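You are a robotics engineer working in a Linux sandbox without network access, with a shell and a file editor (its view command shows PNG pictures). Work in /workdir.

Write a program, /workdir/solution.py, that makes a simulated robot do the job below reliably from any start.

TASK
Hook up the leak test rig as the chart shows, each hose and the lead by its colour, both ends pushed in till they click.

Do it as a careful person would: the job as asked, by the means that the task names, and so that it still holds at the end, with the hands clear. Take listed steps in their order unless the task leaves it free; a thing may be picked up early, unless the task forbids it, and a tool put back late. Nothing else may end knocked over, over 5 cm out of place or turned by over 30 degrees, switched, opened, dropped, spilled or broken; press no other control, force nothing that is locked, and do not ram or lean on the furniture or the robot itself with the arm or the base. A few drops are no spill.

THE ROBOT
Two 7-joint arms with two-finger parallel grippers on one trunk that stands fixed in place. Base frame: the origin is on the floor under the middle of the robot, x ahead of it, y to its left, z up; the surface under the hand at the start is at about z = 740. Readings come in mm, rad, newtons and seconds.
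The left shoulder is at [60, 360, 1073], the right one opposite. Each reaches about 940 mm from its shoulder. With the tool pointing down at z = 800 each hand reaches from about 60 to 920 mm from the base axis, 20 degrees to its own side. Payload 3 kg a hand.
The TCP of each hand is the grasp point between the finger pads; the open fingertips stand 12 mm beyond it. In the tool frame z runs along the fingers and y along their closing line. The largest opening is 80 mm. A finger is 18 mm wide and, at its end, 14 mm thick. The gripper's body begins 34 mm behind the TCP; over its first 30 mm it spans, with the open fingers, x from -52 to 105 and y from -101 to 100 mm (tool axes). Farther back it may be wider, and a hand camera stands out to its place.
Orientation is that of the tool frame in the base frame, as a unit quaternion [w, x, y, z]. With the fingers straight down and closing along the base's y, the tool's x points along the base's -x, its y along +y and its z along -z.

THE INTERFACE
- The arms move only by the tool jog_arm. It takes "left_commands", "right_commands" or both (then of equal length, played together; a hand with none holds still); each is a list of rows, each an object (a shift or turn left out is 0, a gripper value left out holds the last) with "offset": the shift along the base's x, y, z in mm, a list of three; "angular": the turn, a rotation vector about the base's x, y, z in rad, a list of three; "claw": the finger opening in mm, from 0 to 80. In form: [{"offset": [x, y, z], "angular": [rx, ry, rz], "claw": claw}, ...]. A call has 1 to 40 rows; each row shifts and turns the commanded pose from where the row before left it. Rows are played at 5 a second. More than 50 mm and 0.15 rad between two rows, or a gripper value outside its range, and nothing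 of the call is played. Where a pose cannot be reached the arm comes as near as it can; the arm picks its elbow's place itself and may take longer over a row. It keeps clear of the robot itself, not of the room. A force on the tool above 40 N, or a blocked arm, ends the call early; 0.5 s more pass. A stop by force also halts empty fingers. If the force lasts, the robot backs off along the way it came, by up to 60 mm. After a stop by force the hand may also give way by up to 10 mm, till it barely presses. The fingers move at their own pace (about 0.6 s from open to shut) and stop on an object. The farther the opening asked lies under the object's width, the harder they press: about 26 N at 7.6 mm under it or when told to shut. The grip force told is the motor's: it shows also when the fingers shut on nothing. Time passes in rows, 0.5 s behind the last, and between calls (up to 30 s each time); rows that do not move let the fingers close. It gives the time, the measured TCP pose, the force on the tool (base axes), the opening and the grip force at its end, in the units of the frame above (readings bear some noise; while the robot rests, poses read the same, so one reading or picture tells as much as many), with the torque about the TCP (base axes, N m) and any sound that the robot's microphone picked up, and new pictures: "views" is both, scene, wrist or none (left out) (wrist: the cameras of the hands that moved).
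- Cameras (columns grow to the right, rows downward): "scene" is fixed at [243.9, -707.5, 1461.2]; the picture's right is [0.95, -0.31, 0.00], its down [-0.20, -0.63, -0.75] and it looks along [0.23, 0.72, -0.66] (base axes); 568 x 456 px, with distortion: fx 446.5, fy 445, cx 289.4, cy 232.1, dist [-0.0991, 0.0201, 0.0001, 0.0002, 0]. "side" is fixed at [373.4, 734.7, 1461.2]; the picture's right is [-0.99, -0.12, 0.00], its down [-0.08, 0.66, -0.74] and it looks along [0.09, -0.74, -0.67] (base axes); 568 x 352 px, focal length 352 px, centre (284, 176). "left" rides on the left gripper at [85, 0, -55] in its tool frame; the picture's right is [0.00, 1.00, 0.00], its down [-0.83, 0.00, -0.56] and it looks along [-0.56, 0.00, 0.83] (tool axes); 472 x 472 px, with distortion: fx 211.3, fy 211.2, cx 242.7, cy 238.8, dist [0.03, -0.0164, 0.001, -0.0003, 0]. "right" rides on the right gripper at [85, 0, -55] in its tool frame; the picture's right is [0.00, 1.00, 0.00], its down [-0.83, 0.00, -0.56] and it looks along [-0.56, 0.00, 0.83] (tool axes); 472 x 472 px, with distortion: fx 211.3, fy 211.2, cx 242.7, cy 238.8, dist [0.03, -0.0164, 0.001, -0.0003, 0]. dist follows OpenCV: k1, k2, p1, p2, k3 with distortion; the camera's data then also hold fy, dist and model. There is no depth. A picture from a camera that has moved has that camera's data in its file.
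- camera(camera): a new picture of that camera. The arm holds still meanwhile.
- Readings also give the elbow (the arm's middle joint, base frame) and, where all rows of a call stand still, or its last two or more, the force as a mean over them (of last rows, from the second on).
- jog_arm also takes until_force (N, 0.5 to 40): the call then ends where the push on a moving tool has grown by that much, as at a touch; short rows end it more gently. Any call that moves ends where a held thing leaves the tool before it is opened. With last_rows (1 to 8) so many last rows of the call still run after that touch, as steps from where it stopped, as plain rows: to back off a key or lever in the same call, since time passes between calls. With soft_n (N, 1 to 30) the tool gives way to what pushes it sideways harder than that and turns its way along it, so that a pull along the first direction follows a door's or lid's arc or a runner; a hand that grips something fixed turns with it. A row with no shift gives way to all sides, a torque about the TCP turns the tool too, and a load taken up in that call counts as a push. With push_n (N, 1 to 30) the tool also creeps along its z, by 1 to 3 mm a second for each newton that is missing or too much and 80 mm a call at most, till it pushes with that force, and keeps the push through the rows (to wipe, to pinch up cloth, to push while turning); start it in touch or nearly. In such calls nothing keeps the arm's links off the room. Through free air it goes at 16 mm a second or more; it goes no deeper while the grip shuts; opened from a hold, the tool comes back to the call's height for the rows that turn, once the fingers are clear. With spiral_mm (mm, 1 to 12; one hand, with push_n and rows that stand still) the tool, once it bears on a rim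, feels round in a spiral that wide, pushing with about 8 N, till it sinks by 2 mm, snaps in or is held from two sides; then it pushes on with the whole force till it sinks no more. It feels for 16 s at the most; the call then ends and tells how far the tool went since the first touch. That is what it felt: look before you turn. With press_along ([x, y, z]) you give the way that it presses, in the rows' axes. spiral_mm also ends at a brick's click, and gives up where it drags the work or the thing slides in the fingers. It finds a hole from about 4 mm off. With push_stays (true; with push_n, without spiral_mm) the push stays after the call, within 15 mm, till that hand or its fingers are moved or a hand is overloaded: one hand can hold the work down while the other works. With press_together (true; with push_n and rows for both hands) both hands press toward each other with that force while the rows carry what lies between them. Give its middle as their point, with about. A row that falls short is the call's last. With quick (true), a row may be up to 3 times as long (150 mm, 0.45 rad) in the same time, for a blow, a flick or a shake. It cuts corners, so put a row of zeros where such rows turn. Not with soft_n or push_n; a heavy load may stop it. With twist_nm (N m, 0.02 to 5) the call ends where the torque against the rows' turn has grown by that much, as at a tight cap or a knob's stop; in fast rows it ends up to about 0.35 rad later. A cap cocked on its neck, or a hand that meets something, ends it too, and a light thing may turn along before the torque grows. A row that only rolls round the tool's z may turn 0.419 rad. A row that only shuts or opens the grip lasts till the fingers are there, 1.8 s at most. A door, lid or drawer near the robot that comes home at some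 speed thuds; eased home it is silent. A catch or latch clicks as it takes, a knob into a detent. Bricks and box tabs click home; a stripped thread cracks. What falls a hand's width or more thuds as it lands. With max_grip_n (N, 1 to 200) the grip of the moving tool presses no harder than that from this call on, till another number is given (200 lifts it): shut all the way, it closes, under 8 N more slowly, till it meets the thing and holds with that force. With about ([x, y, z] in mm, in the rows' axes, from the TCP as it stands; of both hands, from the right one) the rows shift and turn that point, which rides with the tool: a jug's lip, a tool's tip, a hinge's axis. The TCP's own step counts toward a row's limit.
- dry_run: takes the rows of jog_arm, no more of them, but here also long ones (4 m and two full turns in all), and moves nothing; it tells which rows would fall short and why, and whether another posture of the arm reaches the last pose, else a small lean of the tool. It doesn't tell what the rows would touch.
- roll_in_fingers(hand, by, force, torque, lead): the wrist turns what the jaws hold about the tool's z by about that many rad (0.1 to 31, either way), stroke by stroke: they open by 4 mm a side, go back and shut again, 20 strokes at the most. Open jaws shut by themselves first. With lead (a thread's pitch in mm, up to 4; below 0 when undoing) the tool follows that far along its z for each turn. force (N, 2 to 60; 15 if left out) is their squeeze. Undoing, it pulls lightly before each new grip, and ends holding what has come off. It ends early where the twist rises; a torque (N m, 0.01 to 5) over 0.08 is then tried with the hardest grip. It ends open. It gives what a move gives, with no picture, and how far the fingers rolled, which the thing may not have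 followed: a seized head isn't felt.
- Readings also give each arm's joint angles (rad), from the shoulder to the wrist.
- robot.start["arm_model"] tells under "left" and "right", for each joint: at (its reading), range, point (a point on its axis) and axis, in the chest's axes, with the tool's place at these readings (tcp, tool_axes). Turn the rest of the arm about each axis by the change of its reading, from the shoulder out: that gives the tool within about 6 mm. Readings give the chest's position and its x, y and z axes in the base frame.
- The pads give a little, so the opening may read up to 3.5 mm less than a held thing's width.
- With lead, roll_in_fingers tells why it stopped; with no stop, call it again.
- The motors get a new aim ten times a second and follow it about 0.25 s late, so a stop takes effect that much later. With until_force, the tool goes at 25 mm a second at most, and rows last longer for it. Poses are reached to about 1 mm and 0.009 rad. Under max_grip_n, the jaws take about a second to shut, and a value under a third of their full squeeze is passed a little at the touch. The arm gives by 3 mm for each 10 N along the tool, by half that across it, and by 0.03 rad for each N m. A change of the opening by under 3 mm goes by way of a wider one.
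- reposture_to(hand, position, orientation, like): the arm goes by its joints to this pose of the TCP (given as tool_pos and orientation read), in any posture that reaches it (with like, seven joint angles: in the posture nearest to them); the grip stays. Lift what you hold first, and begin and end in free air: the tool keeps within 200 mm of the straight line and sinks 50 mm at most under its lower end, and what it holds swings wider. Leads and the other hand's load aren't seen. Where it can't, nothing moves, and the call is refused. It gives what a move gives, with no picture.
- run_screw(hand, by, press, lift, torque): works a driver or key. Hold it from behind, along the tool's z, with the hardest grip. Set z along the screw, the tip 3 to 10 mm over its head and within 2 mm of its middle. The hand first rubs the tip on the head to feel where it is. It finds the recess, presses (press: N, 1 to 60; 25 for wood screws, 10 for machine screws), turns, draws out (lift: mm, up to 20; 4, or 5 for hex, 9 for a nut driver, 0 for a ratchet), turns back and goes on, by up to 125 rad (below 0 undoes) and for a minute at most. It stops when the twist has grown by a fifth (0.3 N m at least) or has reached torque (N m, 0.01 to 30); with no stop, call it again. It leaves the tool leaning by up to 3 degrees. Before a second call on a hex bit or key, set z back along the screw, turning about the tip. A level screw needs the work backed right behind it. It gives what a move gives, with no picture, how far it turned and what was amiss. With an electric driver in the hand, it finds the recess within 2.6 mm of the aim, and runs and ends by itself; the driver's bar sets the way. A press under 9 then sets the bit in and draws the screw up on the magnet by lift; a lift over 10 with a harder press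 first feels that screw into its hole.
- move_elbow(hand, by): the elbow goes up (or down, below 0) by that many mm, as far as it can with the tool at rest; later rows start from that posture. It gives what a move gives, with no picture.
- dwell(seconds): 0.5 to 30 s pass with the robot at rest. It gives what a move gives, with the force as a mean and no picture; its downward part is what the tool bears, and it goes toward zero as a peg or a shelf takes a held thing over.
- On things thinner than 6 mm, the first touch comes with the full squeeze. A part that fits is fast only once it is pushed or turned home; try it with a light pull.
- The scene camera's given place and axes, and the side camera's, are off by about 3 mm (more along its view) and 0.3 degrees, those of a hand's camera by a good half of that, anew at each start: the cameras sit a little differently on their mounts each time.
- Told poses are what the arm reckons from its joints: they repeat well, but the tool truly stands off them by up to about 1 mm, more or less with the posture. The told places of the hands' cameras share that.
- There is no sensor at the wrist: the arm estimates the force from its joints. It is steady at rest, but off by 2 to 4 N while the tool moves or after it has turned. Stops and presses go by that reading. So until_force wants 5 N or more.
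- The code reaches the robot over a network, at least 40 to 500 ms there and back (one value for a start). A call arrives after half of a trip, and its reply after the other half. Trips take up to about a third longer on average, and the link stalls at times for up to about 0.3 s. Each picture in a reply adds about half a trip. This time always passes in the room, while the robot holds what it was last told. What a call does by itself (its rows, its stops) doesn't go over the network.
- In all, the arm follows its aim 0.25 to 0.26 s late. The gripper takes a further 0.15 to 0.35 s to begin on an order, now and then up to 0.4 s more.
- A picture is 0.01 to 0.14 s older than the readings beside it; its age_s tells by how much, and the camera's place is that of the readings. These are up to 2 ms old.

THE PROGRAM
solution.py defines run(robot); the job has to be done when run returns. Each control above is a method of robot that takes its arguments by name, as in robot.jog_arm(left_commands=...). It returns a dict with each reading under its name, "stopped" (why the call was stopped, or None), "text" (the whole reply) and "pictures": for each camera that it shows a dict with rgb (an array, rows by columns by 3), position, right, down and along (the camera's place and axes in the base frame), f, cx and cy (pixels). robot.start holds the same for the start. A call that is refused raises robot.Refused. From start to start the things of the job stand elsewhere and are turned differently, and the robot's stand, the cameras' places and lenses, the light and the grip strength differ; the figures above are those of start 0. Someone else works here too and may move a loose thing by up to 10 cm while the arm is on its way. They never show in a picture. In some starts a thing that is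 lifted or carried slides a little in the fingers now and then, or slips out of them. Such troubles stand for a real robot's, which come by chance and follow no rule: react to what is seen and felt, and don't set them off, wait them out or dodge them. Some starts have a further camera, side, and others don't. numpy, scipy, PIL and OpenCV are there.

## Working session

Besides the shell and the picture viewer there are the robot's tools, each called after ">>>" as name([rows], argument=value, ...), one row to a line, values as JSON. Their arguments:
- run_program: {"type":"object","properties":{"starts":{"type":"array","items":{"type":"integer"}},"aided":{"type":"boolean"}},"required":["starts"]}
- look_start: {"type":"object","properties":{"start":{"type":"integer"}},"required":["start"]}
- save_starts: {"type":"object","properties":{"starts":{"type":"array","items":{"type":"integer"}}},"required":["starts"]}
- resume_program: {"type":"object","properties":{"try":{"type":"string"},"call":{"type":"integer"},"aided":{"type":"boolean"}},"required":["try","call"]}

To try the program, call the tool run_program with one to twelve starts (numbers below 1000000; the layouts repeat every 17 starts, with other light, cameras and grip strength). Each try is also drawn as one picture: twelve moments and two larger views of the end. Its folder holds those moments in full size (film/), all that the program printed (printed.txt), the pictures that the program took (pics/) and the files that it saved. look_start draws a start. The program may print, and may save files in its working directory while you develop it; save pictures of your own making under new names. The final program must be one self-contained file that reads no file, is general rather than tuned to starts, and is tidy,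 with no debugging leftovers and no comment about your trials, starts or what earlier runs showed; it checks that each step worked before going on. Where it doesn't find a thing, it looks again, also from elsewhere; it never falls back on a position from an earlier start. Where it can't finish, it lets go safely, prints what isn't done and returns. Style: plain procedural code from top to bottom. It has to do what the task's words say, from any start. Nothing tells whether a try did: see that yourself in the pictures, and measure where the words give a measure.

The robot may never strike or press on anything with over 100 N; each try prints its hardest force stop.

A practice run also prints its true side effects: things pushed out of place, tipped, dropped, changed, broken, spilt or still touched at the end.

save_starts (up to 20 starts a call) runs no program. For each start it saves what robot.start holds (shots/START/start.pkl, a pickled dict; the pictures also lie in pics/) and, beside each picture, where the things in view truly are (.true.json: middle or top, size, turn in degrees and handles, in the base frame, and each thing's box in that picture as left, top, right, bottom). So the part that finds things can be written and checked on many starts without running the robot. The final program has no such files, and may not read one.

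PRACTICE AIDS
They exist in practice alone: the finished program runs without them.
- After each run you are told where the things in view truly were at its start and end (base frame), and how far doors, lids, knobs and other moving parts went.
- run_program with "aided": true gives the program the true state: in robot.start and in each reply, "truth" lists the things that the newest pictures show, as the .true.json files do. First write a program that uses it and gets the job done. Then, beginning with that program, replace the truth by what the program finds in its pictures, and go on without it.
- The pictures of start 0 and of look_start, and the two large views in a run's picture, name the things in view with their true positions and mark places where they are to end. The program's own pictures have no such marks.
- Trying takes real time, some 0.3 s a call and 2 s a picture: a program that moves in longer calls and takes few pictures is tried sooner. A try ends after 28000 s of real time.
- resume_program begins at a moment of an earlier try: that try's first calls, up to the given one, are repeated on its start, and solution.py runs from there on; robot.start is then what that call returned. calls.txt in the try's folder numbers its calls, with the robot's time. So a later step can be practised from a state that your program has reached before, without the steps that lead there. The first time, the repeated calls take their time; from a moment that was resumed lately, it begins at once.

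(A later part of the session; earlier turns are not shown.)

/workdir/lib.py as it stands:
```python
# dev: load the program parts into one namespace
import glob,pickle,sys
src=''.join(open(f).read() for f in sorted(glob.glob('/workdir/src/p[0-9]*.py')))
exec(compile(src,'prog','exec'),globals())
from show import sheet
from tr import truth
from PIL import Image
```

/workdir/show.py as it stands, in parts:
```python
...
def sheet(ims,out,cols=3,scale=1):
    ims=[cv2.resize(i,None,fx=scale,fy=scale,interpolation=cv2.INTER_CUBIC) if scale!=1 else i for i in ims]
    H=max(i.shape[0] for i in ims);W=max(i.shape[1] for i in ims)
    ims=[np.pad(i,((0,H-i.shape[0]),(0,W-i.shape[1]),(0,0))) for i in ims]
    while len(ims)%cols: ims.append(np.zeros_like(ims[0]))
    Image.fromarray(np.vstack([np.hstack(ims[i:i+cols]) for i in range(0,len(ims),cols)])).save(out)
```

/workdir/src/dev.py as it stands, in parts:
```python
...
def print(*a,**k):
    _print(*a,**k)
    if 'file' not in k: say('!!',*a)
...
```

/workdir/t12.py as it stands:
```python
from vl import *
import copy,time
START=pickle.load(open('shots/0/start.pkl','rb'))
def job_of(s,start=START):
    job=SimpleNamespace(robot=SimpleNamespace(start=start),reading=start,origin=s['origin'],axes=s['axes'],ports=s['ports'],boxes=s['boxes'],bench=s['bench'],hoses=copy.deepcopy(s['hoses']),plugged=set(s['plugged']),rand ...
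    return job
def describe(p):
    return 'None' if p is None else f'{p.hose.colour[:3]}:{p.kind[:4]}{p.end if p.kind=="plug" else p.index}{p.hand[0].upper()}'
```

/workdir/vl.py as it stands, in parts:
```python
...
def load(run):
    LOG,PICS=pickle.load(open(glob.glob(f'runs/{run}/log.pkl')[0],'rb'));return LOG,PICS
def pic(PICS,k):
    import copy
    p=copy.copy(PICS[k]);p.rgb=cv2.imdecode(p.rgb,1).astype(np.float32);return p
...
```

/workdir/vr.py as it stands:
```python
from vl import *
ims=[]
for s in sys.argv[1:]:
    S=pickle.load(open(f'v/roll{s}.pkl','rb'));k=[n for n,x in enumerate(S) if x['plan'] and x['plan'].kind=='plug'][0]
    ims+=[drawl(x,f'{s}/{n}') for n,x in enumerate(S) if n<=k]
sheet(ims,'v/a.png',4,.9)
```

>>> run_program(starts=[51,52,53,54,55,56,57,58,59,60,61,62])

```text
start 51: the program ran to its end; ended at 1980 s after 1086 calls; force stops 16, the hardest at 56 N; side effects: lk red is still touched; picture: runs/015_start51/film.png
truly, at the start (base frame, mm): yellow hose middle [372.0, 108.0, 744.0]; yellow coupling middle [359.0, 353.0, 747.0], turned -64.0 degrees; yellow coupling middle [385.0, -137.0, 747.0], turned -131.0 degrees; red hose middle [486.0, -111.0, 745.0]; red coupling middle [419.0, 123.0, 747.0], turned -144.0 degrees; red coupling middle [550.0, -345.0, 747.0], turned -19.0 degrees; blue hose middle [496.0, 27.0, 745.0]; blue coupling middle [491.0, 270.0, 747.0], turned -59.0 degrees; blue coupling middle [449.0, -211.0, 748.0], turned 71.0 degrees; green hose middle [512.0, -113.0, 744.0]; green coupling middle [548.0, 128.0, 747.0], turned -70.0 degrees; green coupling middle [458.0, -351.0, 747.0], turned -66.0 degrees; black lead middle [572.0, 42.0, 743.0]; black plug middle [575.0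, 284.0, 747.0], turned -83.0 degrees; black plug middle [560.0, -200.0, 747.0], turned -80.0 degrees; seals bin middle [963.0, 440.0, 1103.0], turned -90.0 degrees
truly, at the end (base frame, mm): yellow hose middle [493.0, 161.0, 765.0]; yellow coupling middle [599.0, 300.0, 790.0], turned 129.0 degrees; yellow coupling middle [599.0, 28.0, 790.0], turned -51.0 degrees; red hose middle [533.0, -166.0, 871.0]; red coupling middle [597.0, -22.0, 793.0], turned 16.0 degrees; red coupling middle [597.0, -324.0, 792.0], turned 97.0 degrees; blue hose middle [472.0, 133.0, 765.0]; blue coupling middle [599.0, 185.0, 790.0], turned -125.0 degrees; blue coupling middle [599.0, 76.0, 790.0], turned 33.0 degrees; green hose middle [517.0, -169.0, 847.0]; green coupling middle [599.0, -68.0, 790.0], turned 158.0 degrees; green coupling middle [599.0, -275.0, 790.0], turned 59.0 degrees; black lead middle [576.0, 42.0, 743.0]; black plug middle [575.0, 284.0, 747.0], turned -162.0 degrees; black plug middle [561.0, -200.0, 747.0], turned -75.0 degrees; hook-up chart middle [857.0, -52.0, 920.0], turned -96.0 degrees
Looking again: the fingers did not get the red hose alone
steps 45 origin [607.3, -13.9, 740.0] [298.8, 185.3, 76.4, 28.5, -19.4, -67.4, -115.8, -223.3, -275.8, -326.5]
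Stopped: the right arm did not take its posture (stopped (right hand): the force on the tool passed its limit at 53 N (the readings are from after the stop); the commanded pose is now the measured one)
Not plugged in: the black hose's inner end, the black hose's outer end

start 52: the program ran to its end; ended at 984 s after 486 calls; force stops 1, the hardest at 40 N; side effects: none; picture: runs/015_start52/film.png
truly, at the start (base frame, mm): yellow hose middle [435.0, 113.0, 744.0]; yellow coupling middle [445.0, 358.0, 747.0], turned -69.0 degrees; yellow coupling middle [425.0, -131.0, 747.0], turned -137.0 degrees; red hose middle [539.0, -203.0, 744.0]; red coupling middle [481.0, 34.0, 747.0], turned -150.0 degrees; red coupling middle [603.0, -438.0, 747.0], turned -141.0 degrees; blue hose middle [572.0, -96.0, 744.0]; blue coupling middle [544.0, 148.0, 747.0], turned -139.0 degrees; blue coupling middle [599.0, -339.0, 747.0], turned -34.0 degrees; green hose middle [525.0, -267.0, 745.0]; green coupling middle [545.0, -23.0, 747.0], turned 43.0 degrees; green coupling middle [537.0, -510.0, 747.0], turned -53.0 degrees; black lead middle [630.0, 46.0, 743.0]; black plug middle [608.0, 287.0, 747.0], turned -101.0 degrees; black plug middle [651.0, -196.0, 747.0], turned -80.0 degrees
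truly, at the end (base frame, mm): yellow hose middle [539.0, 114.0, 764.0]; yellow coupling middle [647.0, 250.0, 790.0], turned 77.0 degrees; yellow coupling middle [649.0, -22.0, 790.0], turned 64.0 degrees; red hose middle [546.0, -226.0, 769.0]; red coupling middle [649.0, -70.0, 790.0], turned 101.0 degrees; red coupling middle [649.0, -377.0, 790.0], turned 91.0 degrees; blue hose middle [522.0, 80.0, 765.0]; blue coupling middle [648.0, 135.0, 790.0], turned 171.0 degrees; blue coupling middle [649.0, 26.0, 790.0], turned -94.0 degrees; green hose middle [528.0, -220.0, 767.0]; green coupling middle [649.0, -118.0, 790.0], turned 99.0 degrees; green coupling middle [649.0, -325.0, 790.0], turned 17.0 degrees; black lead middle [526.0, -232.0, 761.0]; black plug middle [646.0, -166.0, 790.0], turned -94.0 degrees; black plug middle [646.0, -273.0, 790.0], turned -165.0 degrees
Looking again: the right hand did not get where it should (it fell short)
steps 22 origin [652.5, -62.0, 740.0] [249.6, 131.4, 23.7, -23.8, -71.2, -118.8, -165.8, -272.1, -323.7, -373.6]
All ten ends have clicked home as the chart shows.

start 53: the program ran to its end; ended at 2037 s after 1112 calls; force stops 8, the hardest at 40 N; side effects: none; picture: runs/015_start53/film.png
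truly, at the start (base frame, mm): yellow hose middle [418.0, -106.0, 744.0]; yellow coupling middle [403.0, 138.0, 747.0], turned -63.0 degrees; yellow coupling middle [432.0, -351.0, 747.0], turned -131.0 degrees; red hose middle [558.0, -326.0, 745.0]; red coupling middle [624.0, -89.0, 747.0], turned -103.0 degrees; red coupling middle [503.0, -564.0, 747.0], turned -88.0 degrees; blue hose middle [575.0, -26.0, 745.0]; blue coupling middle [623.0, 214.0, 747.0], turned -159.0 degrees; blue coupling middle [524.0, -266.0, 747.0], turned 14.0 degrees; green hose middle [482.0, -105.0, 744.0]; green coupling middle [449.0, 137.0, 747.0], turned -70.0 degrees; green coupling middle [515.0, -348.0, 747.0], turned -61.0 degrees; black lead middle [561.0, -69.0, 743.0]; black plug middle [545.0, 172.0, 747.0], turned -102.0 degrees; black plug middle [599.0, -308.0, 747.0], turned -71.0 degrees
truly, at the end (base frame, mm): yellow hose middle [539.0, 63.0, 764.0]; yellow coupling middle [649.0, 200.0, 790.0], turned -81.0 degrees; yellow coupling middle [649.0, -72.0, 790.0], turned 86.0 degrees; red hose middle [548.0, -273.0, 766.0]; red coupling middle [649.0, -120.0, 790.0], turned -149.0 degrees; red coupling middle [649.0, -427.0, 790.0], turned 68.0 degrees; blue hose middle [523.0, 29.0, 768.0]; blue coupling middle [649.0, 85.0, 790.0], turned -90.0 degrees; blue coupling middle [649.0, -24.0, 790.0], turned -90.0 degrees; green hose middle [528.0, -271.0, 768.0]; green coupling middle [649.0, -168.0, 790.0], turned 90.0 degrees; green coupling middle [649.0, -375.0, 790.0], turned 91.0 degrees; black lead middle [442.0, -275.0, 727.0]; black plug middle [646.0, -216.0, 790.0], turned 168.0 degrees; black plug middle [349.0, -313.0, 556.0], turned -16.0 degrees
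Looking again: the right hand did not get where it should (it fell short)
Looking again: the fingers do not get down to the bench
Looking again: the right hand did not get where it should (it fell short)
Looking again: the black hose is not where it was seen
Looking again: the black hose is not where it was seen
Looking again: the black hose is not where it was seen
Looking again: the black hose is not where it was seen
Looking again: the black hose is not where it was seen
Looking again: the black hose is not where it was seen
steps 46 origin [658.7, -118.1, 740.0] [195.2, 81.4, -27.5, -75.5, -123.4, -171.4, -219.5, -326.7, -379.2, -431.4]
Stopped: limit
Not plugged in: the black hose's outer end

start 54: the program ran to its end; ended at 1847 s after 805 calls; force stops 6, the hardest at 40 N; side effects: none; picture: runs/015_start54/film.png
truly, at the start (base frame, mm): yellow hose middle [291.0, 92.0, 744.0]; yellow coupling middle [324.0, 335.0, 747.0], turned -25.0 degrees; yellow coupling middle [258.0, -150.0, 747.0], turned -153.0 degrees; red hose middle [293.0, -47.0, 745.0]; red coupling middle [258.0, 194.0, 747.0], turned 65.0 degrees; red coupling middle [298.0, -292.0, 747.0], turned -98.0 degrees; blue hose middle [435.0, 126.0, 745.0]; blue coupling middle [393.0, 367.0, 747.0], turned -117.0 degrees; blue coupling middle [491.0, -113.0, 748.0], turned 105.0 degrees; green hose middle [331.0, -129.0, 744.0]; green coupling middle [321.0, 116.0, 747.0], turned -74.0 degrees; green coupling middle [341.0, -374.0, 747.0], turned -65.0 degrees; black lead middle [462.0, -58.0, 743.0]; black plug middle [488.0, 182.0, 747.0], turned -93.0 degrees; black plug middle [433.0, -298.0, 747.0], turned -102.0 degrees; hook-up chart middle [724.0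, -61.0, 920.0], turned -90.0 degrees
truly, at the end (base frame, mm): yellow hose middle [389.0, 112.0, 764.0]; yellow coupling middle [498.0, 250.0, 790.0], turned -106.0 degrees; yellow coupling middle [499.0, -22.0, 790.0], turned 11.0 degrees; red hose middle [396.0, -223.0, 770.0]; red coupling middle [499.0, -70.0, 790.0], turned -54.0 degrees; red coupling middle [499.0, -377.0, 790.0], turned 126.0 degrees; blue hose middle [373.0, 80.0, 768.0]; blue coupling middle [499.0, 135.0, 790.0], turned -90.0 degrees; blue coupling middle [499.0, 26.0, 790.0], turned -90.0 degrees; green hose middle [378.0, -220.0, 768.0]; green coupling middle [499.0, -118.0, 790.0], turned 151.0 degrees; green coupling middle [499.0, -325.0, 790.0], turned -86.0 degrees; black lead middle [383.0, -191.0, 763.0]; black plug middle [496.0, -166.0, 790.0], turned -21.0 degrees; black plug middle [496.0, -273.0, 790.0], turned -100.0 degrees
Looking again: the right hand did not get where it should (it fell short)
Looking again: the right hand did not get where it should (it fell short)
Looking again: the right hand did not get where it should (it fell short)
steps 39 origin [510.0, -63.8, 740.0] [247.1, 132.9, 23.1, -25.4, -72.7, -120.4, -167.5, -272.9, -323.5, -374.6]
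All ten ends have clicked home as the chart shows.

start 55: the program ran to its end; ended at 1288 s after 492 calls; force stops 5, the hardest at 40 N; side effects: none; picture: runs/015_start55/film.png
truly, at the start (base frame, mm): yellow hose middle [265.0, 170.0, 744.0]; yellow coupling middle [258.0, 414.0, 747.0], turned -65.0 degrees; yellow coupling middle [272.0, -75.0, 747.0], turned -133.0 degrees; red hose middle [337.0, 69.0, 744.0]; red coupling middle [313.0, 313.0, 747.0], turned -65.0 degrees; red coupling middle [361.0, -174.0, 747.0], turned -103.0 degrees; blue hose middle [434.0, 61.0, 744.0]; blue coupling middle [409.0, 305.0, 747.0], turned -102.0 degrees; blue coupling middle [462.0, -183.0, 747.0], turned -43.0 degrees; green hose middle [409.0, -69.0, 744.0]; green coupling middle [403.0, 176.0, 747.0], turned -76.0 degrees; green coupling middle [415.0, -314.0, 747.0], turned -67.0 degrees; black lead middle [479.0, 221.0, 743.0]; black plug middle [494.0, 463.0, 747.0], turned -107.0 degrees; black plug middle [499.0, -18.0, 747.0], turned -57.0 degrees; hook-up chart middle [756.0, 66.0, 920.0], turned -96.0 degrees
truly, at the end (base frame, mm): yellow hose middle [387.0, 261.0, 772.0]; yellow coupling middle [499.0, 400.0, 790.0], turned 59.0 degrees; yellow coupling middle [499.0, 128.0, 790.0], turned 108.0 degrees; red hose middle [398.0, -75.0, 765.0]; red coupling middle [499.0, 80.0, 790.0], turned -93.0 degrees; red coupling middle [499.0, -227.0, 790.0], turned 72.0 degrees; blue hose middle [373.0, 235.0, 765.0]; blue coupling middle [499.0, 285.0, 790.0], turned -91.0 degrees; blue coupling middle [499.0, 176.0, 790.0], turned -70.0 degrees; green hose middle [378.0, -70.0, 765.0]; green coupling middle [499.0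, 32.0, 790.0], turned 157.0 degrees; green coupling middle [498.0, -175.0, 790.0], turned -35.0 degrees; black lead middle [372.0, -65.0, 765.0]; black plug middle [496.0, -16.0, 790.0], turned -164.0 degrees; black plug middle [496.0, -123.0, 790.0], turned -26.0 degrees
steps 23 origin [508.9, 84.5, 740.0] [396.5, 282.5, 174.6, 127.1, 79.1, 30.9, -16.8, -124.0, -176.0, -227.5]
All ten ends have clicked home as the chart shows.

start 56: the program crashed; ended at 21 s after 12 calls; force stops 0; side effects: none; picture: runs/015_start56/film.png
truly, at the start (base frame, mm): yellow hose middle [419.0, 103.0, 744.0]; yellow coupling middle [405.0, 347.0, 747.0], turned -50.0 degrees; yellow coupling middle [435.0, -142.0, 748.0], turned 95.0 degrees; red hose middle [543.0, -288.0, 744.0]; red coupling middle [540.0, -43.0, 747.0], turned -67.0 degrees; red coupling middle [518.0, -531.0, 747.0], turned -140.0 degrees; blue hose middle [431.0, -73.0, 744.0]; blue coupling middle [478.0, 168.0, 747.0], turned -142.0 degrees; blue coupling middle [383.0, -313.0, 747.0], turned -100.0 degrees; green hose middle [581.0, -209.0, 744.0]; green coupling middle [577.0, 35.0, 747.0], turned -71.0 degrees; green coupling middle [594.0, -454.0, 747.0], turned -83.0 degrees; black lead middle [512.0, -74.0, 743.0]; black plug middle [566.0, 160.0, 747.0], turned -113.0 degrees; black plug middle [409.0, -291.0, 747.0], turned -126.0 degrees; hook-up chart middle [865.0, -159.0, 920.0], turned -101.0 degrees
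truly, at the end (base frame, mm): yellow hose middle [419.0, 103.0, 744.0]; yellow coupling middle [405.0, 347.0, 747.0], turned -50.0 degrees; yellow coupling middle [435.0, -142.0, 748.0], turned 95.0 degrees; red hose middle [543.0, -288.0, 744.0]; red coupling middle [540.0, -43.0, 747.0], turned -67.0 degrees; red coupling middle [518.0, -531.0, 747.0], turned -140.0 degrees; blue hose middle [431.0, -73.0, 744.0]; blue coupling middle [478.0, 168.0, 747.0], turned -142.0 degrees; blue coupling middle [383.0, -313.0, 747.0], turned -100.0 degrees; green hose middle [581.0, -209.0, 744.0]; green coupling middle [577.0, 35.0, 747.0], turned -71.0 degrees; green coupling middle [594.0, -454.0, 747.0], turned -83.0 degrees; black lead middle [512.0, -74.0, 743.0]; black plug middle [566.0, 160.0, 747.0], turned -113.0 degrees; black plug middle [409.0, -291.0, 747.0], turned -126.0 degrees
steps 0 origin [610.4, -63.6, 740.0] [248.5, 134.3, 25.2, -22.9, -71.1, -119.1, -166.4, -272.1, -324.0, -375.8]
Traceback (most recent call last):
  File "solution.py", line 1321, in run
    hook_up(job)
    ~~~~~~~^^^^^
  File "solution.py", line 1375, in hook_up
    try: _hook_up(job)
         ~~~~~~~~^^^^^
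  File "solution.py", line 1297, in hook_up
    survey(job, hand)
    ~~~~~~^^^^^^^^^^^
  File "solution.py", line 732, in survey
    find_bench(job, pictures)
    ~~~~~~~~~~^^^^^^^^^^^^^^^
  File "solution.py", line 619, in find_bench
    left, right = (edge(grid(np.arange(front + 30, -40, 4), side * np.arange(400, 800.0), [0])[:, :, 0]
    ^^^^^^^^^^^
  File "solution.py", line 619, in <genexpr>
    left, right = (edge(grid(np.arange(front + 30, -40, 4), side * np.arange(400, 800.0), [0])[:, :, 0]
                   ~~~~^^^^^^^^^^^^^^^^^^^^^^^^^^^^^^^^^^^^^^^^^^^^^^^^^^^^^^^^^^^^^^^^^^^^^^^^^^^^^^^^
  File "solution.py", line 612, in edge
    picture = pictures[np.bincount(nearest_view(pictures, points[len(points) // 2])).argmax()]
                                   ~~~~~~~~~~~~^^^^^^^^^^^^^^^^^^^^^^^^^^^^^^^^^^^^
  File "solution.py", line 605, in nearest_view
    return np.argmin([np.linalg.norm(points - picture.place, axis=-1) + 5000 * (1 - tints_at(picture, points, -1))
                                                                                    ~~~~~~~~^^^^^^^^^^^^^^^^^^^^^
  File "solution.py", line 169, in tints_at
    return sample(np.ascontiguousarray(picture.tints[..., channels]), project(picture, points))
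  File "solution.py", line 124, in sample
    values = cv2.remap(image, flat, None, cv2.INTER_LINEAR, borderMode=cv2.BORDER_CONSTANT)
cv2.error: OpenCV(4.12.0) /io/opencv/modules/imgproc/src/imgwarp.cpp:1703: error: (-215:Assertion failed) !_map1.empty() in function 'remap'

start 57: the program ran to its end; ended at 1908 s after 879 calls; force stops 8, the hardest at 40 N; side effects: none; picture: runs/015_start57/film.png
truly, at the start (base frame, mm): yellow hose middle [278.0, 104.0, 744.0]; yellow coupling middle [294.0, 348.0, 747.0], turned -71.0 degrees; yellow coupling middle [261.0, -141.0, 747.0], turned -138.0 degrees; red hose middle [330.0, -29.0, 744.0]; red coupling middle [308.0, 215.0, 747.0], turned -65.0 degrees; red coupling middle [351.0, -273.0, 747.0], turned -103.0 degrees; blue hose middle [418.0, 165.0, 744.0]; blue coupling middle [381.0, 407.0, 747.0], turned -133.0 degrees; blue coupling middle [456.0, -77.0, 747.0], turned -34.0 degrees; green hose middle [416.0, -33.0, 744.0]; green coupling middle [384.0, 210.0, 747.0], turned -71.0 degrees; green coupling middle [448.0, -276.0, 747.0], turned -66.0 degrees; black lead middle [464.0, 40.0, 743.0]; black plug middle [442.0, 281.0, 747.0], turned -101.0 degrees; black plug middle [486.0, -202.0, 747.0], turned -80.0 degrees; seals bin middle [863.0, 490.0, 1103.0], turned -90.0 degrees
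truly, at the end (base frame, mm): yellow hose middle [393.0, 214.0, 766.0]; yellow coupling middle [499.0, 350.0, 790.0], turned -157.0 degrees; yellow coupling middle [499.0, 78.0, 790.0], turned -15.0 degrees; red hose middle [401.0, -126.0, 768.0]; red coupling middle [499.0, 30.0, 790.0], turned -163.0 degrees; red coupling middle [499.0, -277.0, 790.0], turned 22.0 degrees; blue hose middle [373.0, 183.0, 765.0]; blue coupling middle [499.0, 235.0, 789.0], turned -149.0 degrees; blue coupling middle [499.0, 126.0, 790.0], turned 59.0 degrees; green hose middle [330.0, -136.0, 757.0]; green coupling middle [499.0, -18.0, 790.0], turned 126.0 degrees; green coupling middle [326.0, -345.0, 747.0], turned 13.0 degrees; black lead middle [325.0, -129.0, 754.0]; black plug middle [496.0, -66.0, 790.0], turned -138.0 degrees; black plug middle [298.0, -329.0, 748.0], turned 97.0 degrees
Looking again: there is no room for the hand
Looking again: the fingers do not get down to the bench
Looking again: the green hose is not where it was seen
Looking again: the fingers do not get down to the bench
Looking again: the fingers do not get down to the bench
steps 46 origin [509.8, 34.2, 740.0] [347.7, 234.0, 125.8, 76.6, 28.6, -19.1, -68.0, -175.8, -227.5, -279.4]
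Stopped: limit
Not plugged in: the green hose's outer end, the black hose's outer end

start 58: the program ran to its end; ended at 1029 s after 499 calls; force stops 1, the hardest at 40 N; side effects: none; picture: runs/015_start58/film.png
truly, at the start (base frame, mm): yellow hose middle [497.0, 142.0, 744.0]; yellow coupling middle [457.0, 384.0, 747.0], turned -64.0 degrees; yellow coupling middle [534.0, -100.0, 747.0], turned -103.0 degrees; red hose middle [497.0, -94.0, 744.0]; red coupling middle [467.0, 149.0, 747.0], turned -66.0 degrees; red coupling middle [530.0, -337.0, 747.0], turned -72.0 degrees; blue hose middle [558.0, 68.0, 744.0]; blue coupling middle [565.0, 312.0, 747.0], turned -143.0 degrees; blue coupling middle [583.0, -174.0, 748.0], turned 104.0 degrees; green hose middle [593.0, -18.0, 745.0]; green coupling middle [650.0, 220.0, 748.0], turned 77.0 degrees; green coupling middle [541.0, -258.0, 747.0], turned -76.0 degrees; black lead middle [631.0, 64.0, 743.0]; black plug middle [632.0, 307.0, 747.0], turned -104.0 degrees; black plug middle [626.0, -178.0, 747.0], turned -81.0 degrees; bungs bin middle [1013.0, -380.0, 1103.0], turned -90.0 degrees
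truly, at the end (base frame, mm): yellow hose middle [539.0, 264.0, 764.0]; yellow coupling middle [649.0, 400.0, 790.0], turned 89.0 degrees; yellow coupling middle [649.0, 128.0, 790.0], turned -13.0 degrees; red hose middle [543.0, -74.0, 775.0]; red coupling middle [649.0, 80.0, 790.0], turned -154.0 degrees; red coupling middle [649.0, -227.0, 790.0], turned 99.0 degrees; blue hose middle [523.0, 233.0, 766.0]; blue coupling middle [649.0, 285.0, 790.0], turned -76.0 degrees; blue coupling middle [649.0, 176.0, 790.0], turned 50.0 degrees; green hose middle [532.0, -86.0, 767.0]; green coupling middle [649.0, 32.0, 790.0], turned -12.0 degrees; green coupling middle [649.0, -175.0, 790.0], turned -137.0 degrees; black lead middle [541.0, -90.0, 774.0]; black plug middle [646.0, -16.0, 790.0], turned -163.0 degrees; black plug middle [647.0, -123.0, 790.0], turned 87.0 degrees
Looking again: the right hand did not get where it should (it fell short)
steps 24 origin [658.5, 86.8, 740.0] [402.5, 286.1, 174.7, 126.0, 77.6, 29.8, -18.7, -125.0, -177.2, -229.0]
All ten ends have clicked home as the chart shows.

start 59: the program ran to its end; ended at 1049 s after 588 calls; force stops 8, the hardest at 57 N; side effects: lk yellow is still touched; picture: runs/015_start59/film.png
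truly, at the start (base frame, mm): yellow hose middle [493.0, 133.0, 744.0]; yellow coupling middle [514.0, 377.0, 747.0], turned -72.0 degrees; yellow coupling middle [471.0, -111.0, 747.0], turned -140.0 degrees; red hose middle [544.0, -92.0, 744.0]; red coupling middle [530.0, 152.0, 747.0], turned -67.0 degrees; red coupling middle [558.0, -337.0, 747.0], turned -105.0 degrees; blue hose middle [697.0, 204.0, 744.0]; blue coupling middle [703.0, 449.0, 747.0], turned -143.0 degrees; blue coupling middle [691.0, -41.0, 747.0], turned -45.0 degrees; green hose middle [589.0, -183.0, 744.0]; green coupling middle [577.0, 62.0, 747.0], turned -76.0 degrees; green coupling middle [602.0, -428.0, 747.0], turned -70.0 degrees; black lead middle [632.0, -4.0, 743.0]; black plug middle [642.0, 238.0, 747.0], turned -109.0 degrees; black plug middle [622.0, -246.0, 747.0], turned -88.0 degrees
truly, at the end (base frame, mm): yellow hose middle [617.0, 136.0, 852.0]; yellow coupling middle [698.0, 297.0, 791.0], turned 29.0 degrees; yellow coupling middle [697.0, 29.0, 793.0], turned -170.0 degrees; red hose middle [565.0, -149.0, 761.0]; red coupling middle [699.0, -20.0, 790.0], turned 105.0 degrees; red coupling middle [628.0, -345.0, 747.0], turned 63.0 degrees; blue hose middle [576.0, 113.0, 765.0]; blue coupling middle [699.0, 185.0, 790.0], turned 92.0 degrees; blue coupling middle [699.0, 76.0, 790.0], turned 50.0 degrees; green hose middle [568.0, -178.0, 755.0]; green coupling middle [699.0, -68.0, 790.0], turned 107.0 degrees; green coupling middle [663.0, -334.0, 748.0], turned 64.0 degrees; black lead middle [574.0, -176.0, 763.0]; black plug middle [696.0, -116.0, 790.0], turned 154.0 degrees; black plug middle [696.0, -223.0, 790.0], turned 58.0 degrees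; hook-up chart middle [985.0, -71.0, 920.0], turned -103.0 degrees
Looking again: the fingers did not get the yellow hose alone
steps 29 origin [708.7, -15.3, 740.0] [298.5, 183.9, 75.8, 28.3, -19.2, -67.6, -114.8, -219.9, -272.7, -329.2]
Stopped: the left arm did not take its posture (stopped (left hand): the force on the tool passed its limit at 48 N (the readings are from after the stop); the commanded pose is now the measured one)
Not plugged in: the red hose's outer end, the green hose's outer end

start 60: the program ran to its end; ended at 971 s after 467 calls; force stops 0; side effects: none; picture: runs/015_start60/film.png
truly, at the start (base frame, mm): yellow hose middle [383.0, -10.0, 744.0]; yellow coupling middle [407.0, 234.0, 747.0], turned -72.0 degrees; yellow coupling middle [359.0, -254.0, 747.0], turned -140.0 degrees; red hose middle [444.0, -221.0, 744.0]; red coupling middle [411.0, 22.0, 747.0], turned -70.0 degrees; red coupling middle [472.0, -464.0, 747.0], turned -164.0 degrees; blue hose middle [462.0, -36.0, 744.0]; blue coupling middle [477.0, 205.0, 747.0], turned -175.0 degrees; blue coupling middle [475.0, -279.0, 747.0], turned -75.0 degrees; green hose middle [441.0, -153.0, 746.0]; green coupling middle [517.0, 78.0, 747.0], turned -5.0 degrees; green coupling middle [408.0, -394.0, 747.0], turned -97.0 degrees; black lead middle [555.0, 90.0, 743.0]; black plug middle [552.0, 333.0, 747.0], turned -106.0 degrees; black plug middle [558.0, -152.0, 747.0], turned -84.0 degrees; hook-up chart middle [873.0, -150.0, 920.0], turned -77.0 degrees
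truly, at the end (base frame, mm): yellow hose middle [489.0, 163.0, 764.0]; yellow coupling middle [599.0, 300.0, 790.0], turned 97.0 degrees; yellow coupling middle [599.0, 28.0, 790.0], turned -49.0 degrees; red hose middle [495.0, -173.0, 771.0]; red coupling middle [599.0, -20.0, 790.0], turned -92.0 degrees; red coupling middle [599.0, -327.0, 790.0], turned -89.0 degrees; blue hose middle [473.0, 132.0, 766.0]; blue coupling middle [599.0, 185.0, 790.0], turned 122.0 degrees; blue coupling middle [599.0, 76.0, 790.0], turned 94.0 degrees; green hose middle [479.0, -171.0, 763.0]; green coupling middle [599.0, -68.0, 790.0], turned -99.0 degrees; green coupling middle [599.0, -275.0, 790.0], turned -124.0 degrees; black lead middle [472.0, -169.0, 766.0]; black plug middle [596.0, -116.0, 790.0], turned -148.0 degrees; black plug middle [596.0, -223.0, 790.0], turned -58.0 degrees
Looking again: the right hand did not get where it should (it fell short)
Looking again: the right hand did not get where it should (it fell short)
steps 22 origin [608.6, -13.2, 740.0] [299.0, 182.5, 73.1, 24.9, -23.3, -71.3, -118.3, -223.5, -274.4, -325.4]
All ten ends have clicked home as the chart shows.

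start 61: the program ran to its end; ended at 1528 s after 808 calls; force stops 6, the hardest at 40 N; side effects: none; picture: runs/015_start61/film.png
truly, at the start (base frame, mm): yellow hose middle [291.0, -96.0, 744.0]; yellow coupling middle [295.0, 149.0, 747.0], turned -80.0 degrees; yellow coupling middle [289.0, -341.0, 747.0], turned -114.0 degrees; red hose middle [327.0, -206.0, 744.0]; red coupling middle [314.0, 39.0, 747.0], turned -86.0 degrees; red coupling middle [348.0, -450.0, 747.0], turned -92.0 degrees; blue hose middle [356.0, -34.0, 744.0]; blue coupling middle [363.0, 211.0, 747.0], turned -137.0 degrees; blue coupling middle [349.0, -279.0, 747.0], turned -55.0 degrees; green hose middle [465.0, -184.0, 744.0]; green coupling middle [485.0, 60.0, 747.0], turned -107.0 degrees; green coupling middle [456.0, -428.0, 747.0], turned -82.0 degrees; black lead middle [440.0, -72.0, 743.0]; black plug middle [472.0, 168.0, 747.0], turned -94.0 degrees; black plug middle [375.0, -305.0, 747.0], turned -99.0 degrees; hook-up chart middle [722.0, -74.0, 920.0], turned -85.0 degrees
truly, at the end (base frame, mm): yellow hose middle [388.0, 63.0, 767.0]; yellow coupling middle [499.0, 200.0, 790.0], turned 103.0 degrees; yellow coupling middle [499.0, -72.0, 790.0], turned -78.0 degrees; red hose middle [398.0, -274.0, 764.0]; red coupling middle [499.0, -120.0, 790.0], turned 158.0 degrees; red coupling middle [499.0, -427.0, 790.0], turned 79.0 degrees; blue hose middle [383.0, 42.0, 774.0]; blue coupling middle [499.0, 85.0, 790.0], turned 45.0 degrees; blue coupling middle [499.0, -24.0, 790.0], turned -101.0 degrees; green hose middle [379.0, -269.0, 765.0]; green coupling middle [499.0, -168.0, 790.0], turned -136.0 degrees; green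 coupling middle [499.0, -375.0, 790.0], turned -8.0 degrees; black lead middle [373.0, -264.0, 764.0]; black plug middle [496.0, -216.0, 790.0], turned 177.0 degrees; black plug middle [497.0, -323.0, 790.0], turned -64.0 degrees
Looking again: the fingers did not get the blue hose alone
Looking again: the fingers did not get the blue hose alone
Looking again: the blue hose is not where it was seen
Looking again: the fingers do not get down to the bench
Looking again: the fingers do not get down to the bench
Looking again: left hand would fall short: row 3, 4 (row 3: the arm would meet the robot's body; short by 28.0 mm and 0.0 rad; another posture of the arm reaches the last pose)
Looking again: it found no way there; nothing moved
steps 35 origin [511.7, -114.0, 740.0] [198.8, 84.4, -24.9, -73.4, -121.2, -168.8, -216.3, -324.0, -375.6, -426.9]
All ten ends have clicked home as the chart shows.

start 62: the program ran to its end; ended at 1027 s after 526 calls; force stops 6, the hardest at 40 N; side effects: none; picture: runs/015_start62/film.png
truly, at the start (base frame, mm): yellow hose middle [325.0, 76.0, 744.0]; yellow coupling middle [365.0, 318.0, 747.0], turned -76.0 degrees; yellow coupling middle [285.0, -166.0, 747.0], turned -144.0 degrees; red hose middle [406.0, -130.0, 744.0]; red coupling middle [382.0, 114.0, 747.0], turned -136.0 degrees; red coupling middle [432.0, -373.0, 747.0], turned -84.0 degrees; blue hose middle [462.0, -44.0, 744.0]; blue coupling middle [479.0, 201.0, 747.0], turned -160.0 degrees; blue coupling middle [447.0, -288.0, 747.0], turned -46.0 degrees; green hose middle [375.0, -243.0, 745.0]; green coupling middle [420.0, -3.0, 748.0], turned 73.0 degrees; green coupling middle [353.0, -487.0, 747.0], turned -105.0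 degrees; black lead middle [452.0, 45.0, 744.0]; black plug middle [434.0, 287.0, 747.0], turned -70.0 degrees; black plug middle [488.0, -195.0, 747.0], turned 140.0 degrees
truly, at the end (base frame, mm): yellow hose middle [389.0, 64.0, 765.0]; yellow coupling middle [499.0, 200.0, 790.0], turned -33.0 degrees; yellow coupling middle [498.0, -72.0, 790.0], turned 131.0 degrees; red hose middle [396.0, -274.0, 768.0]; red coupling middle [499.0, -120.0, 790.0], turned 114.0 degrees; red coupling middle [498.0, -427.0, 790.0], turned 158.0 degrees; blue hose middle [372.0, 33.0, 766.0]; blue coupling middle [498.0, 85.0, 790.0], turned 23.0 degrees; blue coupling middle [498.0, -24.0, 790.0], turned 32.0 degrees; green hose middle [378.0, -270.0, 769.0]; green coupling middle [499.0, -168.0, 790.0], turned 90.0 degrees; green coupling middle [499.0, -375.0, 790.0], turned 90.0 degrees; black lead middle [381.0, -303.0, 763.0]; black plug middle [495.0, -216.0, 790.0], turned 165.0 degrees; black plug middle [497.0, -323.0, 790.0], turned 89.0 degrees
Looking again: the right hand did not get where it should (stopped in row 8 (right hand): the force on the tool passed its limit at 40 N (the readings are from after the stop); the commanded pose is now the measured one)
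steps 25 origin [504.7, -113.3, 740.0] [200.4, 85.9, -23.8, -71.6, -119.7, -169.2, -216.9, -323.7, -375.4, -427.1]
All ten ends have clicked home as the chart shows.
```

```bash
cd /workdir
grep -E '^#|!!|unseen' runs/015_start51/log.txt | cut -c1-150 | awk 'NR<=12 || NR>36'; tail -22 runs/015_start51/log.txt | cut -c1-170
```

```text
#0 t=17 yellow coupling49 left [-253, 360, 12, 94, 0] -> [-224, 523, 44, 92, 0] cpu=9 merit=-0.13
#1 t=58 red coupling0 left [-190, 134, 12, 97, 0] -> [-178, 269, 44, 32, 0] cpu=17 merit=0.30
#2 t=96 red coupling0 left [-173, 283, 12, 61, 0] -> [-146, 452, 44, 67, 0] cpu=20 merit=0.26
#3 t=130 red pinch29 left [-148, 172, 12, 110, 0] -> [-190, -272, 44, 60, 0] cpu=31 merit=0.08
#4 t=177 red pinch35 right [-162, -279, 12, 20, 0] -> [-127, -587, 44, 65, 0] cpu=35 merit=-0.10
#5 t=214 blue pinch13 right [-97, -404, 12, -93, 0] -> [-153, -427, 44, -79, 0] cpu=40 merit=0.30
#6 t=255 blue pinch37 right [-147, -196, 12, -109, 0] -> [-186, 250, 44, -107, 0] cpu=45 merit=0.20
#7 t=296 blue coupling49 left [-154, 366, 12, 71, 0] -> [-76, 573, 44, 139, 0] cpu=51 merit=0.29
#8 t=332 green pinch39 right [-113, -225, 12, 84, 0] -> [-227, -458, 44, 126, 0] cpu=58 merit=0.01
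#9 t=375 blue coupling0 left [-126, 136, 12, -114, 0] -> [-173, 81, 44, -105, 0] cpu=65 merit=0.24
#10 t=409 blue plug0 right [-172, 86, 15, -106, 35] -> [-52, 90, 58, 0, 35] cpu=68 merit=0.27
#11 t=454 green plug0 left [-203, -104, 15, 66, 35] -> [-52, -54, 58, 0, 35] cpu=70 merit=0.24
#26 t=1100 blue pinch23 right [-216, 144, 12, -82, 0] -> [-197, 132, 44, -76, 0] cpu=182 merit=0.33
  unseen black
#27 t=1150 blue pinch19 left [-193, 115, 12, -34, 0] -> [-191, 92, 44, -46, 0] cpu=191 merit=0.22
  unseen black
#28 t=1199 red pinch23 right [-139, -189, 12, 75, 0] -> [-119, -182, 44, 107, 0] cpu=200 merit=0.14
  unseen black
#29 t=1245 yellow pinch29 left [-160, 241, 12, -128, 0] -> [-130, 228, 44, -149, 0] cpu=206 merit=0.34
  unseen black
#30 t=1289 red pinch23 right [-130, -191, 12, 77, 0] -> [-112, -183, 44, 78, 0] cpu=219 merit=0.10
  unseen black
#31 t=1340 yellow pinch29 left [-156, 239, 12, -150, 0] -> [-127, 231, 44, -158, 0] cpu=228 merit=0.35
  unseen black
#32 t=1387 green pinch17 right [-174, -104, 12, 50, 0] -> [-160, -119, 44, 49, 0] cpu=237 merit=0.21
  unseen black
#33 t=1438 yellow pinch29 left [-152, 237, 12, -151, 0] -> [-121, 224, 44, -139, 0] cpu=247 merit=0.36
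  unseen black
#34 t=1483 blue pinch23 right [-215, 144, 12, -81, 0] -> [-201, 129, 44, -74, 0] cpu=257 merit=0.33
  unseen black
#35 t=1534 red pinch23 right [-126, -171, 12, 81, 0] -> [-105, -161, 44, 124, 0] cpu=266 merit=0.13
  unseen black
#36 t=1581 yellow pinch29 left [-152, 236, 12, 28, 0] -> [-129, 233, 44, 35, 0] cpu=274 merit=0.27
  unseen black
#37 t=1627 yellow pinch19 right [-155, 129, 12, -79, 0] -> [-139, 142, 44, -90, 0] cpu=282 merit=0.33
  unseen black
#38 t=1674 blue pinch29 left [-195, 195, 12, -142, 0] -> [-186, 160, 44, -180, 0] cpu=290 merit=0.34
  unseen black
#39 t=1716 blue pinch19 left [-193, 120, 12, -42, 0] -> [-181, 76, 44, -40, 0] cpu=299 merit=0.22
  unseen black
#40 t=1766 yellow pinch19 left [-155, 129, 12, 101, 0] -> [-111, 129, 44, 105, 0] cpu=306 merit=0.34
  unseen black
#41 t=1810 blue pinch29 left [-197, 201, 12, -143, 0] -> [-183, 175, 44, -164, 0] cpu=317 merit=0.33
  unseen black
#42 t=1856 yellow pinch19 left [-147, 127, 12, 101, 0] -> [-132, 140, 44, 94, 0] cpu=324 merit=0.34
  unseen black
#43 t=1900 blue pinch19 left [-194, 115, 12, -41, 0] -> [-181, 91, 44, -28, 0] cpu=335 merit=0.22
  unseen black
#44 t=1952 red pinch23 right [-126, -198, 12, 87, 0] -> [-100, -198, 44, 132, 0] cpu=345 merit=0.08
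!! Looking again: the fingers did not get the red hose alone
!! steps 45 origin [607.3, -13.9, 740.0] [298.8, 185.3, 76.4, 28.5, -19.4, -67.4, -115.8, -223.3, -275.8, -326.5]
!! Stopped: the right arm did not take its posture (stopped (right hand): the force on the tool passed its limit at 53 N (the readings are from after 
!! Not plugged in: the black hose's inner end, the black hose's outer end
#42 t=1856 yellow pinch19 left [-147, 127, 12, 101, 0] -> [-132, 140, 44, 94, 0] cpu=324 merit=0.34
  fithose yellow [-0.0, -0.0, 0.0, -4.6] 0.94
  aim [-0.0, -0.0, 0.0, -4.6, 0.0]
  touch 1.0 [1.1, -0.1, 0.0]
  gap 3.1
  unseen black
#43 t=1900 blue pinch19 left [-194, 115, 12, -41, 0] -> [-181, 91, 44, -28, 0] cpu=335 merit=0.22
  fithose blue [1.3, 1.4, -0.0, 1.7] 0.72
  aim [1.3, 1.4, 0.0, 1.7, 0.0]
  touch 0.8 [0.8, 0.3, 0.2]
  gap 3.1
  unseen black
#44 t=1952 red pinch23 right [-126, -198, 12, 87, 0] -> [-100, -198, 44, 132, 0] cpu=345 merit=0.08
  fithose red [0.0, -0.0, -0.0, 12.6] 0.91
  aim [0.0, -0.0, 0.0, 8.0, 0.0]
  touch 0.5 [-1.1, 0.8, -1.7]
!! Looking again: the fingers did not get the red hose alone
  jog {} at [-100.4, -190.6, 188.3, 95.4, -0.5] F [2.3, 5.3, -12.8] None stopped in row 11 (right hand): the force on the tool passed its limit at 56 N (the readin
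!! steps 45 origin [607.3, -13.9, 740.0] [298.8, 185.3, 76.4, 28.5, -19.4, -67.4, -115.8, -223.3, -275.8, -326.5]
!! Stopped: the right arm did not take its posture (stopped (right hand): the force on the tool passed its limit at 53 N (the readings are from after the stop); the comma
  jog {} at [-104.1, -139.5, 193.4, 126.7, 1.3] F [6.6, -2.7, -18.4] None stopped in row 3 (right hand): the force on the tool passed its limit at 53 N (the reading
!! Not plugged in: the black hose's inner end, the black hose's outer end
```

```bash
cd /workdir && tail -16 runs/015_start59/log.txt | cut -c1-190; grep -h -B4 'fell short' runs/015_start{52,54,58,60}/log.txt | cut -c1-150 | head -50
```

```text
  gap 4.0
#27 t=994 yellow pinch29 left [-153, 234, 12, -152, 0] -> [-122, 243, 44, -167, 0] cpu=102 merit=0.36
  fithose yellow [-4.5, 4.1, -0.0, 9.2] 0.91
  aim [-4.5, 4.1, 0.0, 8.0, 0.0]
  touch 0.4 [-2.2, 0.5, 0.9]
  gap 4.2
#28 t=1021 yellow pinch17 left [-149, 119, 12, -59, 0] -> [-117, 122, 44, -73, 0] cpu=106 merit=0.06
  fithose yellow [-8.6, -5.2, 0.0, 2.0] 0.57
  aim [-8.6, -5.2, 0.0, 2.0, 0.0]
  touch 0.4 [-0.1, 0.0, -1.9]
!! Looking again: the fingers did not get the yellow hose alone
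  jog {} at [-98.6, 112.7, 194.8, -57.0, -1.6] F [3.1, -3.2, -13.8] None stopped in row 11 (left hand): the force on the tool passed its limit at 54 N (the reading
!! steps 29 origin [708.7, -15.3, 740.0] [298.5, 183.9, 75.8, 28.3, -19.2, -67.6, -114.8, -219.9, -272.7, -329.2]
!! Stopped: the left arm did not take its posture (stopped (left hand): the force on the tool passed its limit at 48 N (the readings are from after the stop); the commanded pose is now the m
  jog {} at [-126.8, 93.5, 156.4, 73.3, 1.9] F [13.4, 6.7, -17.6] None stopped in row 4 (left hand): the force on the tool passed its limit at 57 N (the readings
!! Not plugged in: the red hose's outer end, the green hose's outer end
  jog {'push_n': 14} at [-12.6, -104.4, 63.5, 0.7, 30.6] F [-14.0, 7.8, 1.0] None 
  jog {'push_n': 14} at [-12.4, -104.3, 61.6, 0.8, 34.4] F [-12.4, 6.8, 0.3] None 
  jog {'push_n': 14} at [-11.4, -104.3, 59.7, 0.5, 39.0] F [-15.5, 8.2, -0.5] snap 
  seated [10.6, -0.5, 0.8, 0.5, 4.0] [-15.5, 8.2, -0.5]
!! Looking again: the right hand did not get where it should (it fell short)
--
  fit blue 10 [0.1, 0.9, 0.0, -1.4] 0.79
  home [-21.1, 86.8, 58.9, 0.0, 35.0] from [-52.0, 86.8, 58.9, 0.0, 35.0]
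  jog {'until_force': 16} at [-19.8, 89.5, 58.5, 0.7, 34.3] F [-11.5, 3.5, -0.2] snap 
  seated [1.3, 2.7, -0.4, 0.7, -0.7] [-11.5, 3.5, -0.2]
!! Looking again: the right hand did not get where it should (it fell short)
--
  fit yellow 10 [0.6, 0.1, 0.0, -1.4] 0.8
  home [-21.6, 38.3, 58.6, 0.0, 35.0] from [-52.0, 38.3, 58.6, 0.0, 35.0]
  jog {'until_force': 16} at [-20.3, 41.3, 57.8, 0.6, 34.6] F [-10.6, 5.1, -3.1] snap 
  seated [1.3, 3.0, -0.8, 0.6, -0.4] [-10.6, 5.1, -3.1]
!! Looking again: the right hand did not get where it should (it fell short)
--
  fit yellow 10 [0.3, 0.1, 0.0, 0.1] 0.8
  home [-21.3, 310.9, 58.8, 0.0, 39.0] from [-52.0, 310.9, 58.8, 0.0, 39.0]
  jog {'until_force': 16} at [-19.5, 313.1, 58.8, 0.5, 38.9] F [-10.4, 3.5, -2.0] snap 
  seated [1.8, 2.3, -0.0, 0.5, -0.1] [-10.4, 3.5, -2.0]
!! Looking again: the right hand did not get where it should (it fell short)
--
  fit green 10 [1.6, 2.9, -0.0, -0.1] 0.92
  home [-22.6, -264.0, 59.2, 0.0, 35.0] from [-52.0, -264.0, 59.2, 0.0, 35.0]
  jog {'until_force': 16} at [-19.8, -261.1, 58.9, 0.1, 34.9] F [-13.2, -0.4, 2.2] snap 
  seated [2.8, 2.8, -0.3, 0.1, -0.1] [-13.2, -0.4, 2.2]
!! Looking again: the right hand did not get where it should (it fell short)
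--
  fit blue 10 [-0.4, 1.5, -0.0, -1.2] 0.79
  home [-20.6, 86.3, 58.9, 0.0, 35.0] from [-52.0, 86.3, 58.9, 0.0, 35.0]
  jog {'until_force': 16} at [-17.9, 89.3, 58.7, 0.2, 34.7] F [-8.4, 1.5, 0.1] snap 
  seated [2.7, 3.0, -0.2, 0.2, -0.3] [-8.4, 1.5, 0.1]
!! Looking again: the right hand did not get where it should (it fell short)
--
  fit yellow 10 [0.5, 0.8, 0.0, -1.2] 0.79
  home [-21.5, 38.1, 58.8, 0.0, 35.0] from [-52.0, 38.1, 58.8, 0.0, 35.0]
  jog {'until_force': 16} at [-19.0, 41.1, 58.3, 0.4, 34.7] F [-9.6, 3.2, 1.1] snap 
  seated [2.5, 3.0, -0.5, 0.4, -0.3] [-9.6, 3.2, 1.1]
!! Looking again: the right hand did not get where it should (it fell short)
```

```bash
cd /workdir && ls runs/015_start52 && grep -n 'fell short' -B12 runs/015_start52/log.txt | grep '#' ; head -c 1500 runs/015_start52/calls.txt | tail -c 500; python - <<'E'
from vl import *
for s in (52,54,58,60,53):
    LOG,_=load(f'015_start{s}');txt=open(f'runs/015_start{s}/log.txt').read().split('\n#')
    for n,t in enumerate(txt):
        if 'fell short' in t: print(s,n,LOG[n]['plan'].kind,np.round(LOG[n]['plan'].up).astype(int).tolist(),np.round(LOG[n]['plan'].angles,1))
E
```

```text
calls.txt
film
film.png
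log.pkl
log.txt
pics
printed.txt
solution.py
 jog_arm
56 89.3 s jog_arm
57 97.9 s jog_arm
58 99.2 s jog_arm
59 100.0 s jog_arm
60 101.2 s jog_arm
61 103.9 s jog_arm
62 106.1 s jog_arm
63 107.3 s jog_arm
64 109.4 s jog_arm
65 113.9 s reposture_to
66 115.1 s jog_arm
67 115.2 s camera
68 118.0 s reposture_to
69 118.0 s camera
70 118.2 s camera
71 124.3 s reposture_to
72 124.4 s dry_run
73 125.8 s jog_arm
74 125.8 s camera
75 127.6 s jog_arm
76 128.4 s jog_arm
77 137.0 s jog_arm
78 138.0 s jog_arm
79 138.8 s jog_arm
80 140.0 s jog_arm
81 145.052 8 plug [[-31, -104, 108, 0, 35], [-70, -104, 220, 0, 33]] [ 1.1  0.1 -0.8  2.3  0.3  0.8  1.3]
54 27 plug [[-31, 87, 108, 0, 35], [-70, 87, 230, 0, 9]] [ 0.4  0.1  0.5  2.3 -0.3  0.8 -1.3]
54 30 plug [[-31, 38, 108, 0, 35], [-70, 38, 230, 0, 9]] [ 0.4 -0.2  0.2  2.5 -0.1  0.9 -0.9]
54 36 plug [[-31, 311, 108, 0, 39], [-70, 311, 230, 0, 10]] [ 0.6  0.9  0.8  1.3 -0.7  1.1 -2.9]
58 21 plug [[-31, -264, 108, 0, 35], [-70, -264, 230, 0, 9]] [-1.5  0.7  1.6  2.3 -1.   1.1 -1.2]
60 12 plug [[-31, 86, 108, 0, 35], [-70, 86, 230, 0, 9]] [ 0.2  0.5  0.8  1.8 -0.5  1.2 -0.6]
60 14 plug [[-31, 38, 108, 0, 35], [-70, 38, 230, 0, 9]] [ 0.2  0.4  0.7  1.9 -0.4  1.1 -0.6]
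53 13 plug [[-31, -101, 108, 0, 35], [-70, -101, 220, 0, 33]] [-0.4  0.3  0.5  2.1 -2.5 -0.4 -1.3]
53 21 plug [[-31, 91, 108, 0, 35], [-70, 91, 230, 0, 9]] [ 0.3  0.3  0.4  1.9 -0.3  1.1 -0.6]
```

```bash
cd /workdir && python - <<'E'
from vl import *
ims=[]
for s,n in((51,0),(56,0)):
    LOG,PICS=load(f'015_start{s}');k=LOG[n]['npic']
    ims+=[pic(PICS,j).rgb.astype(np.uint8)[::-1,::-1].copy() for j in (3,4,5)]
sheet(ims,'v/b.png',3)
E
```

```text
(no output)
```

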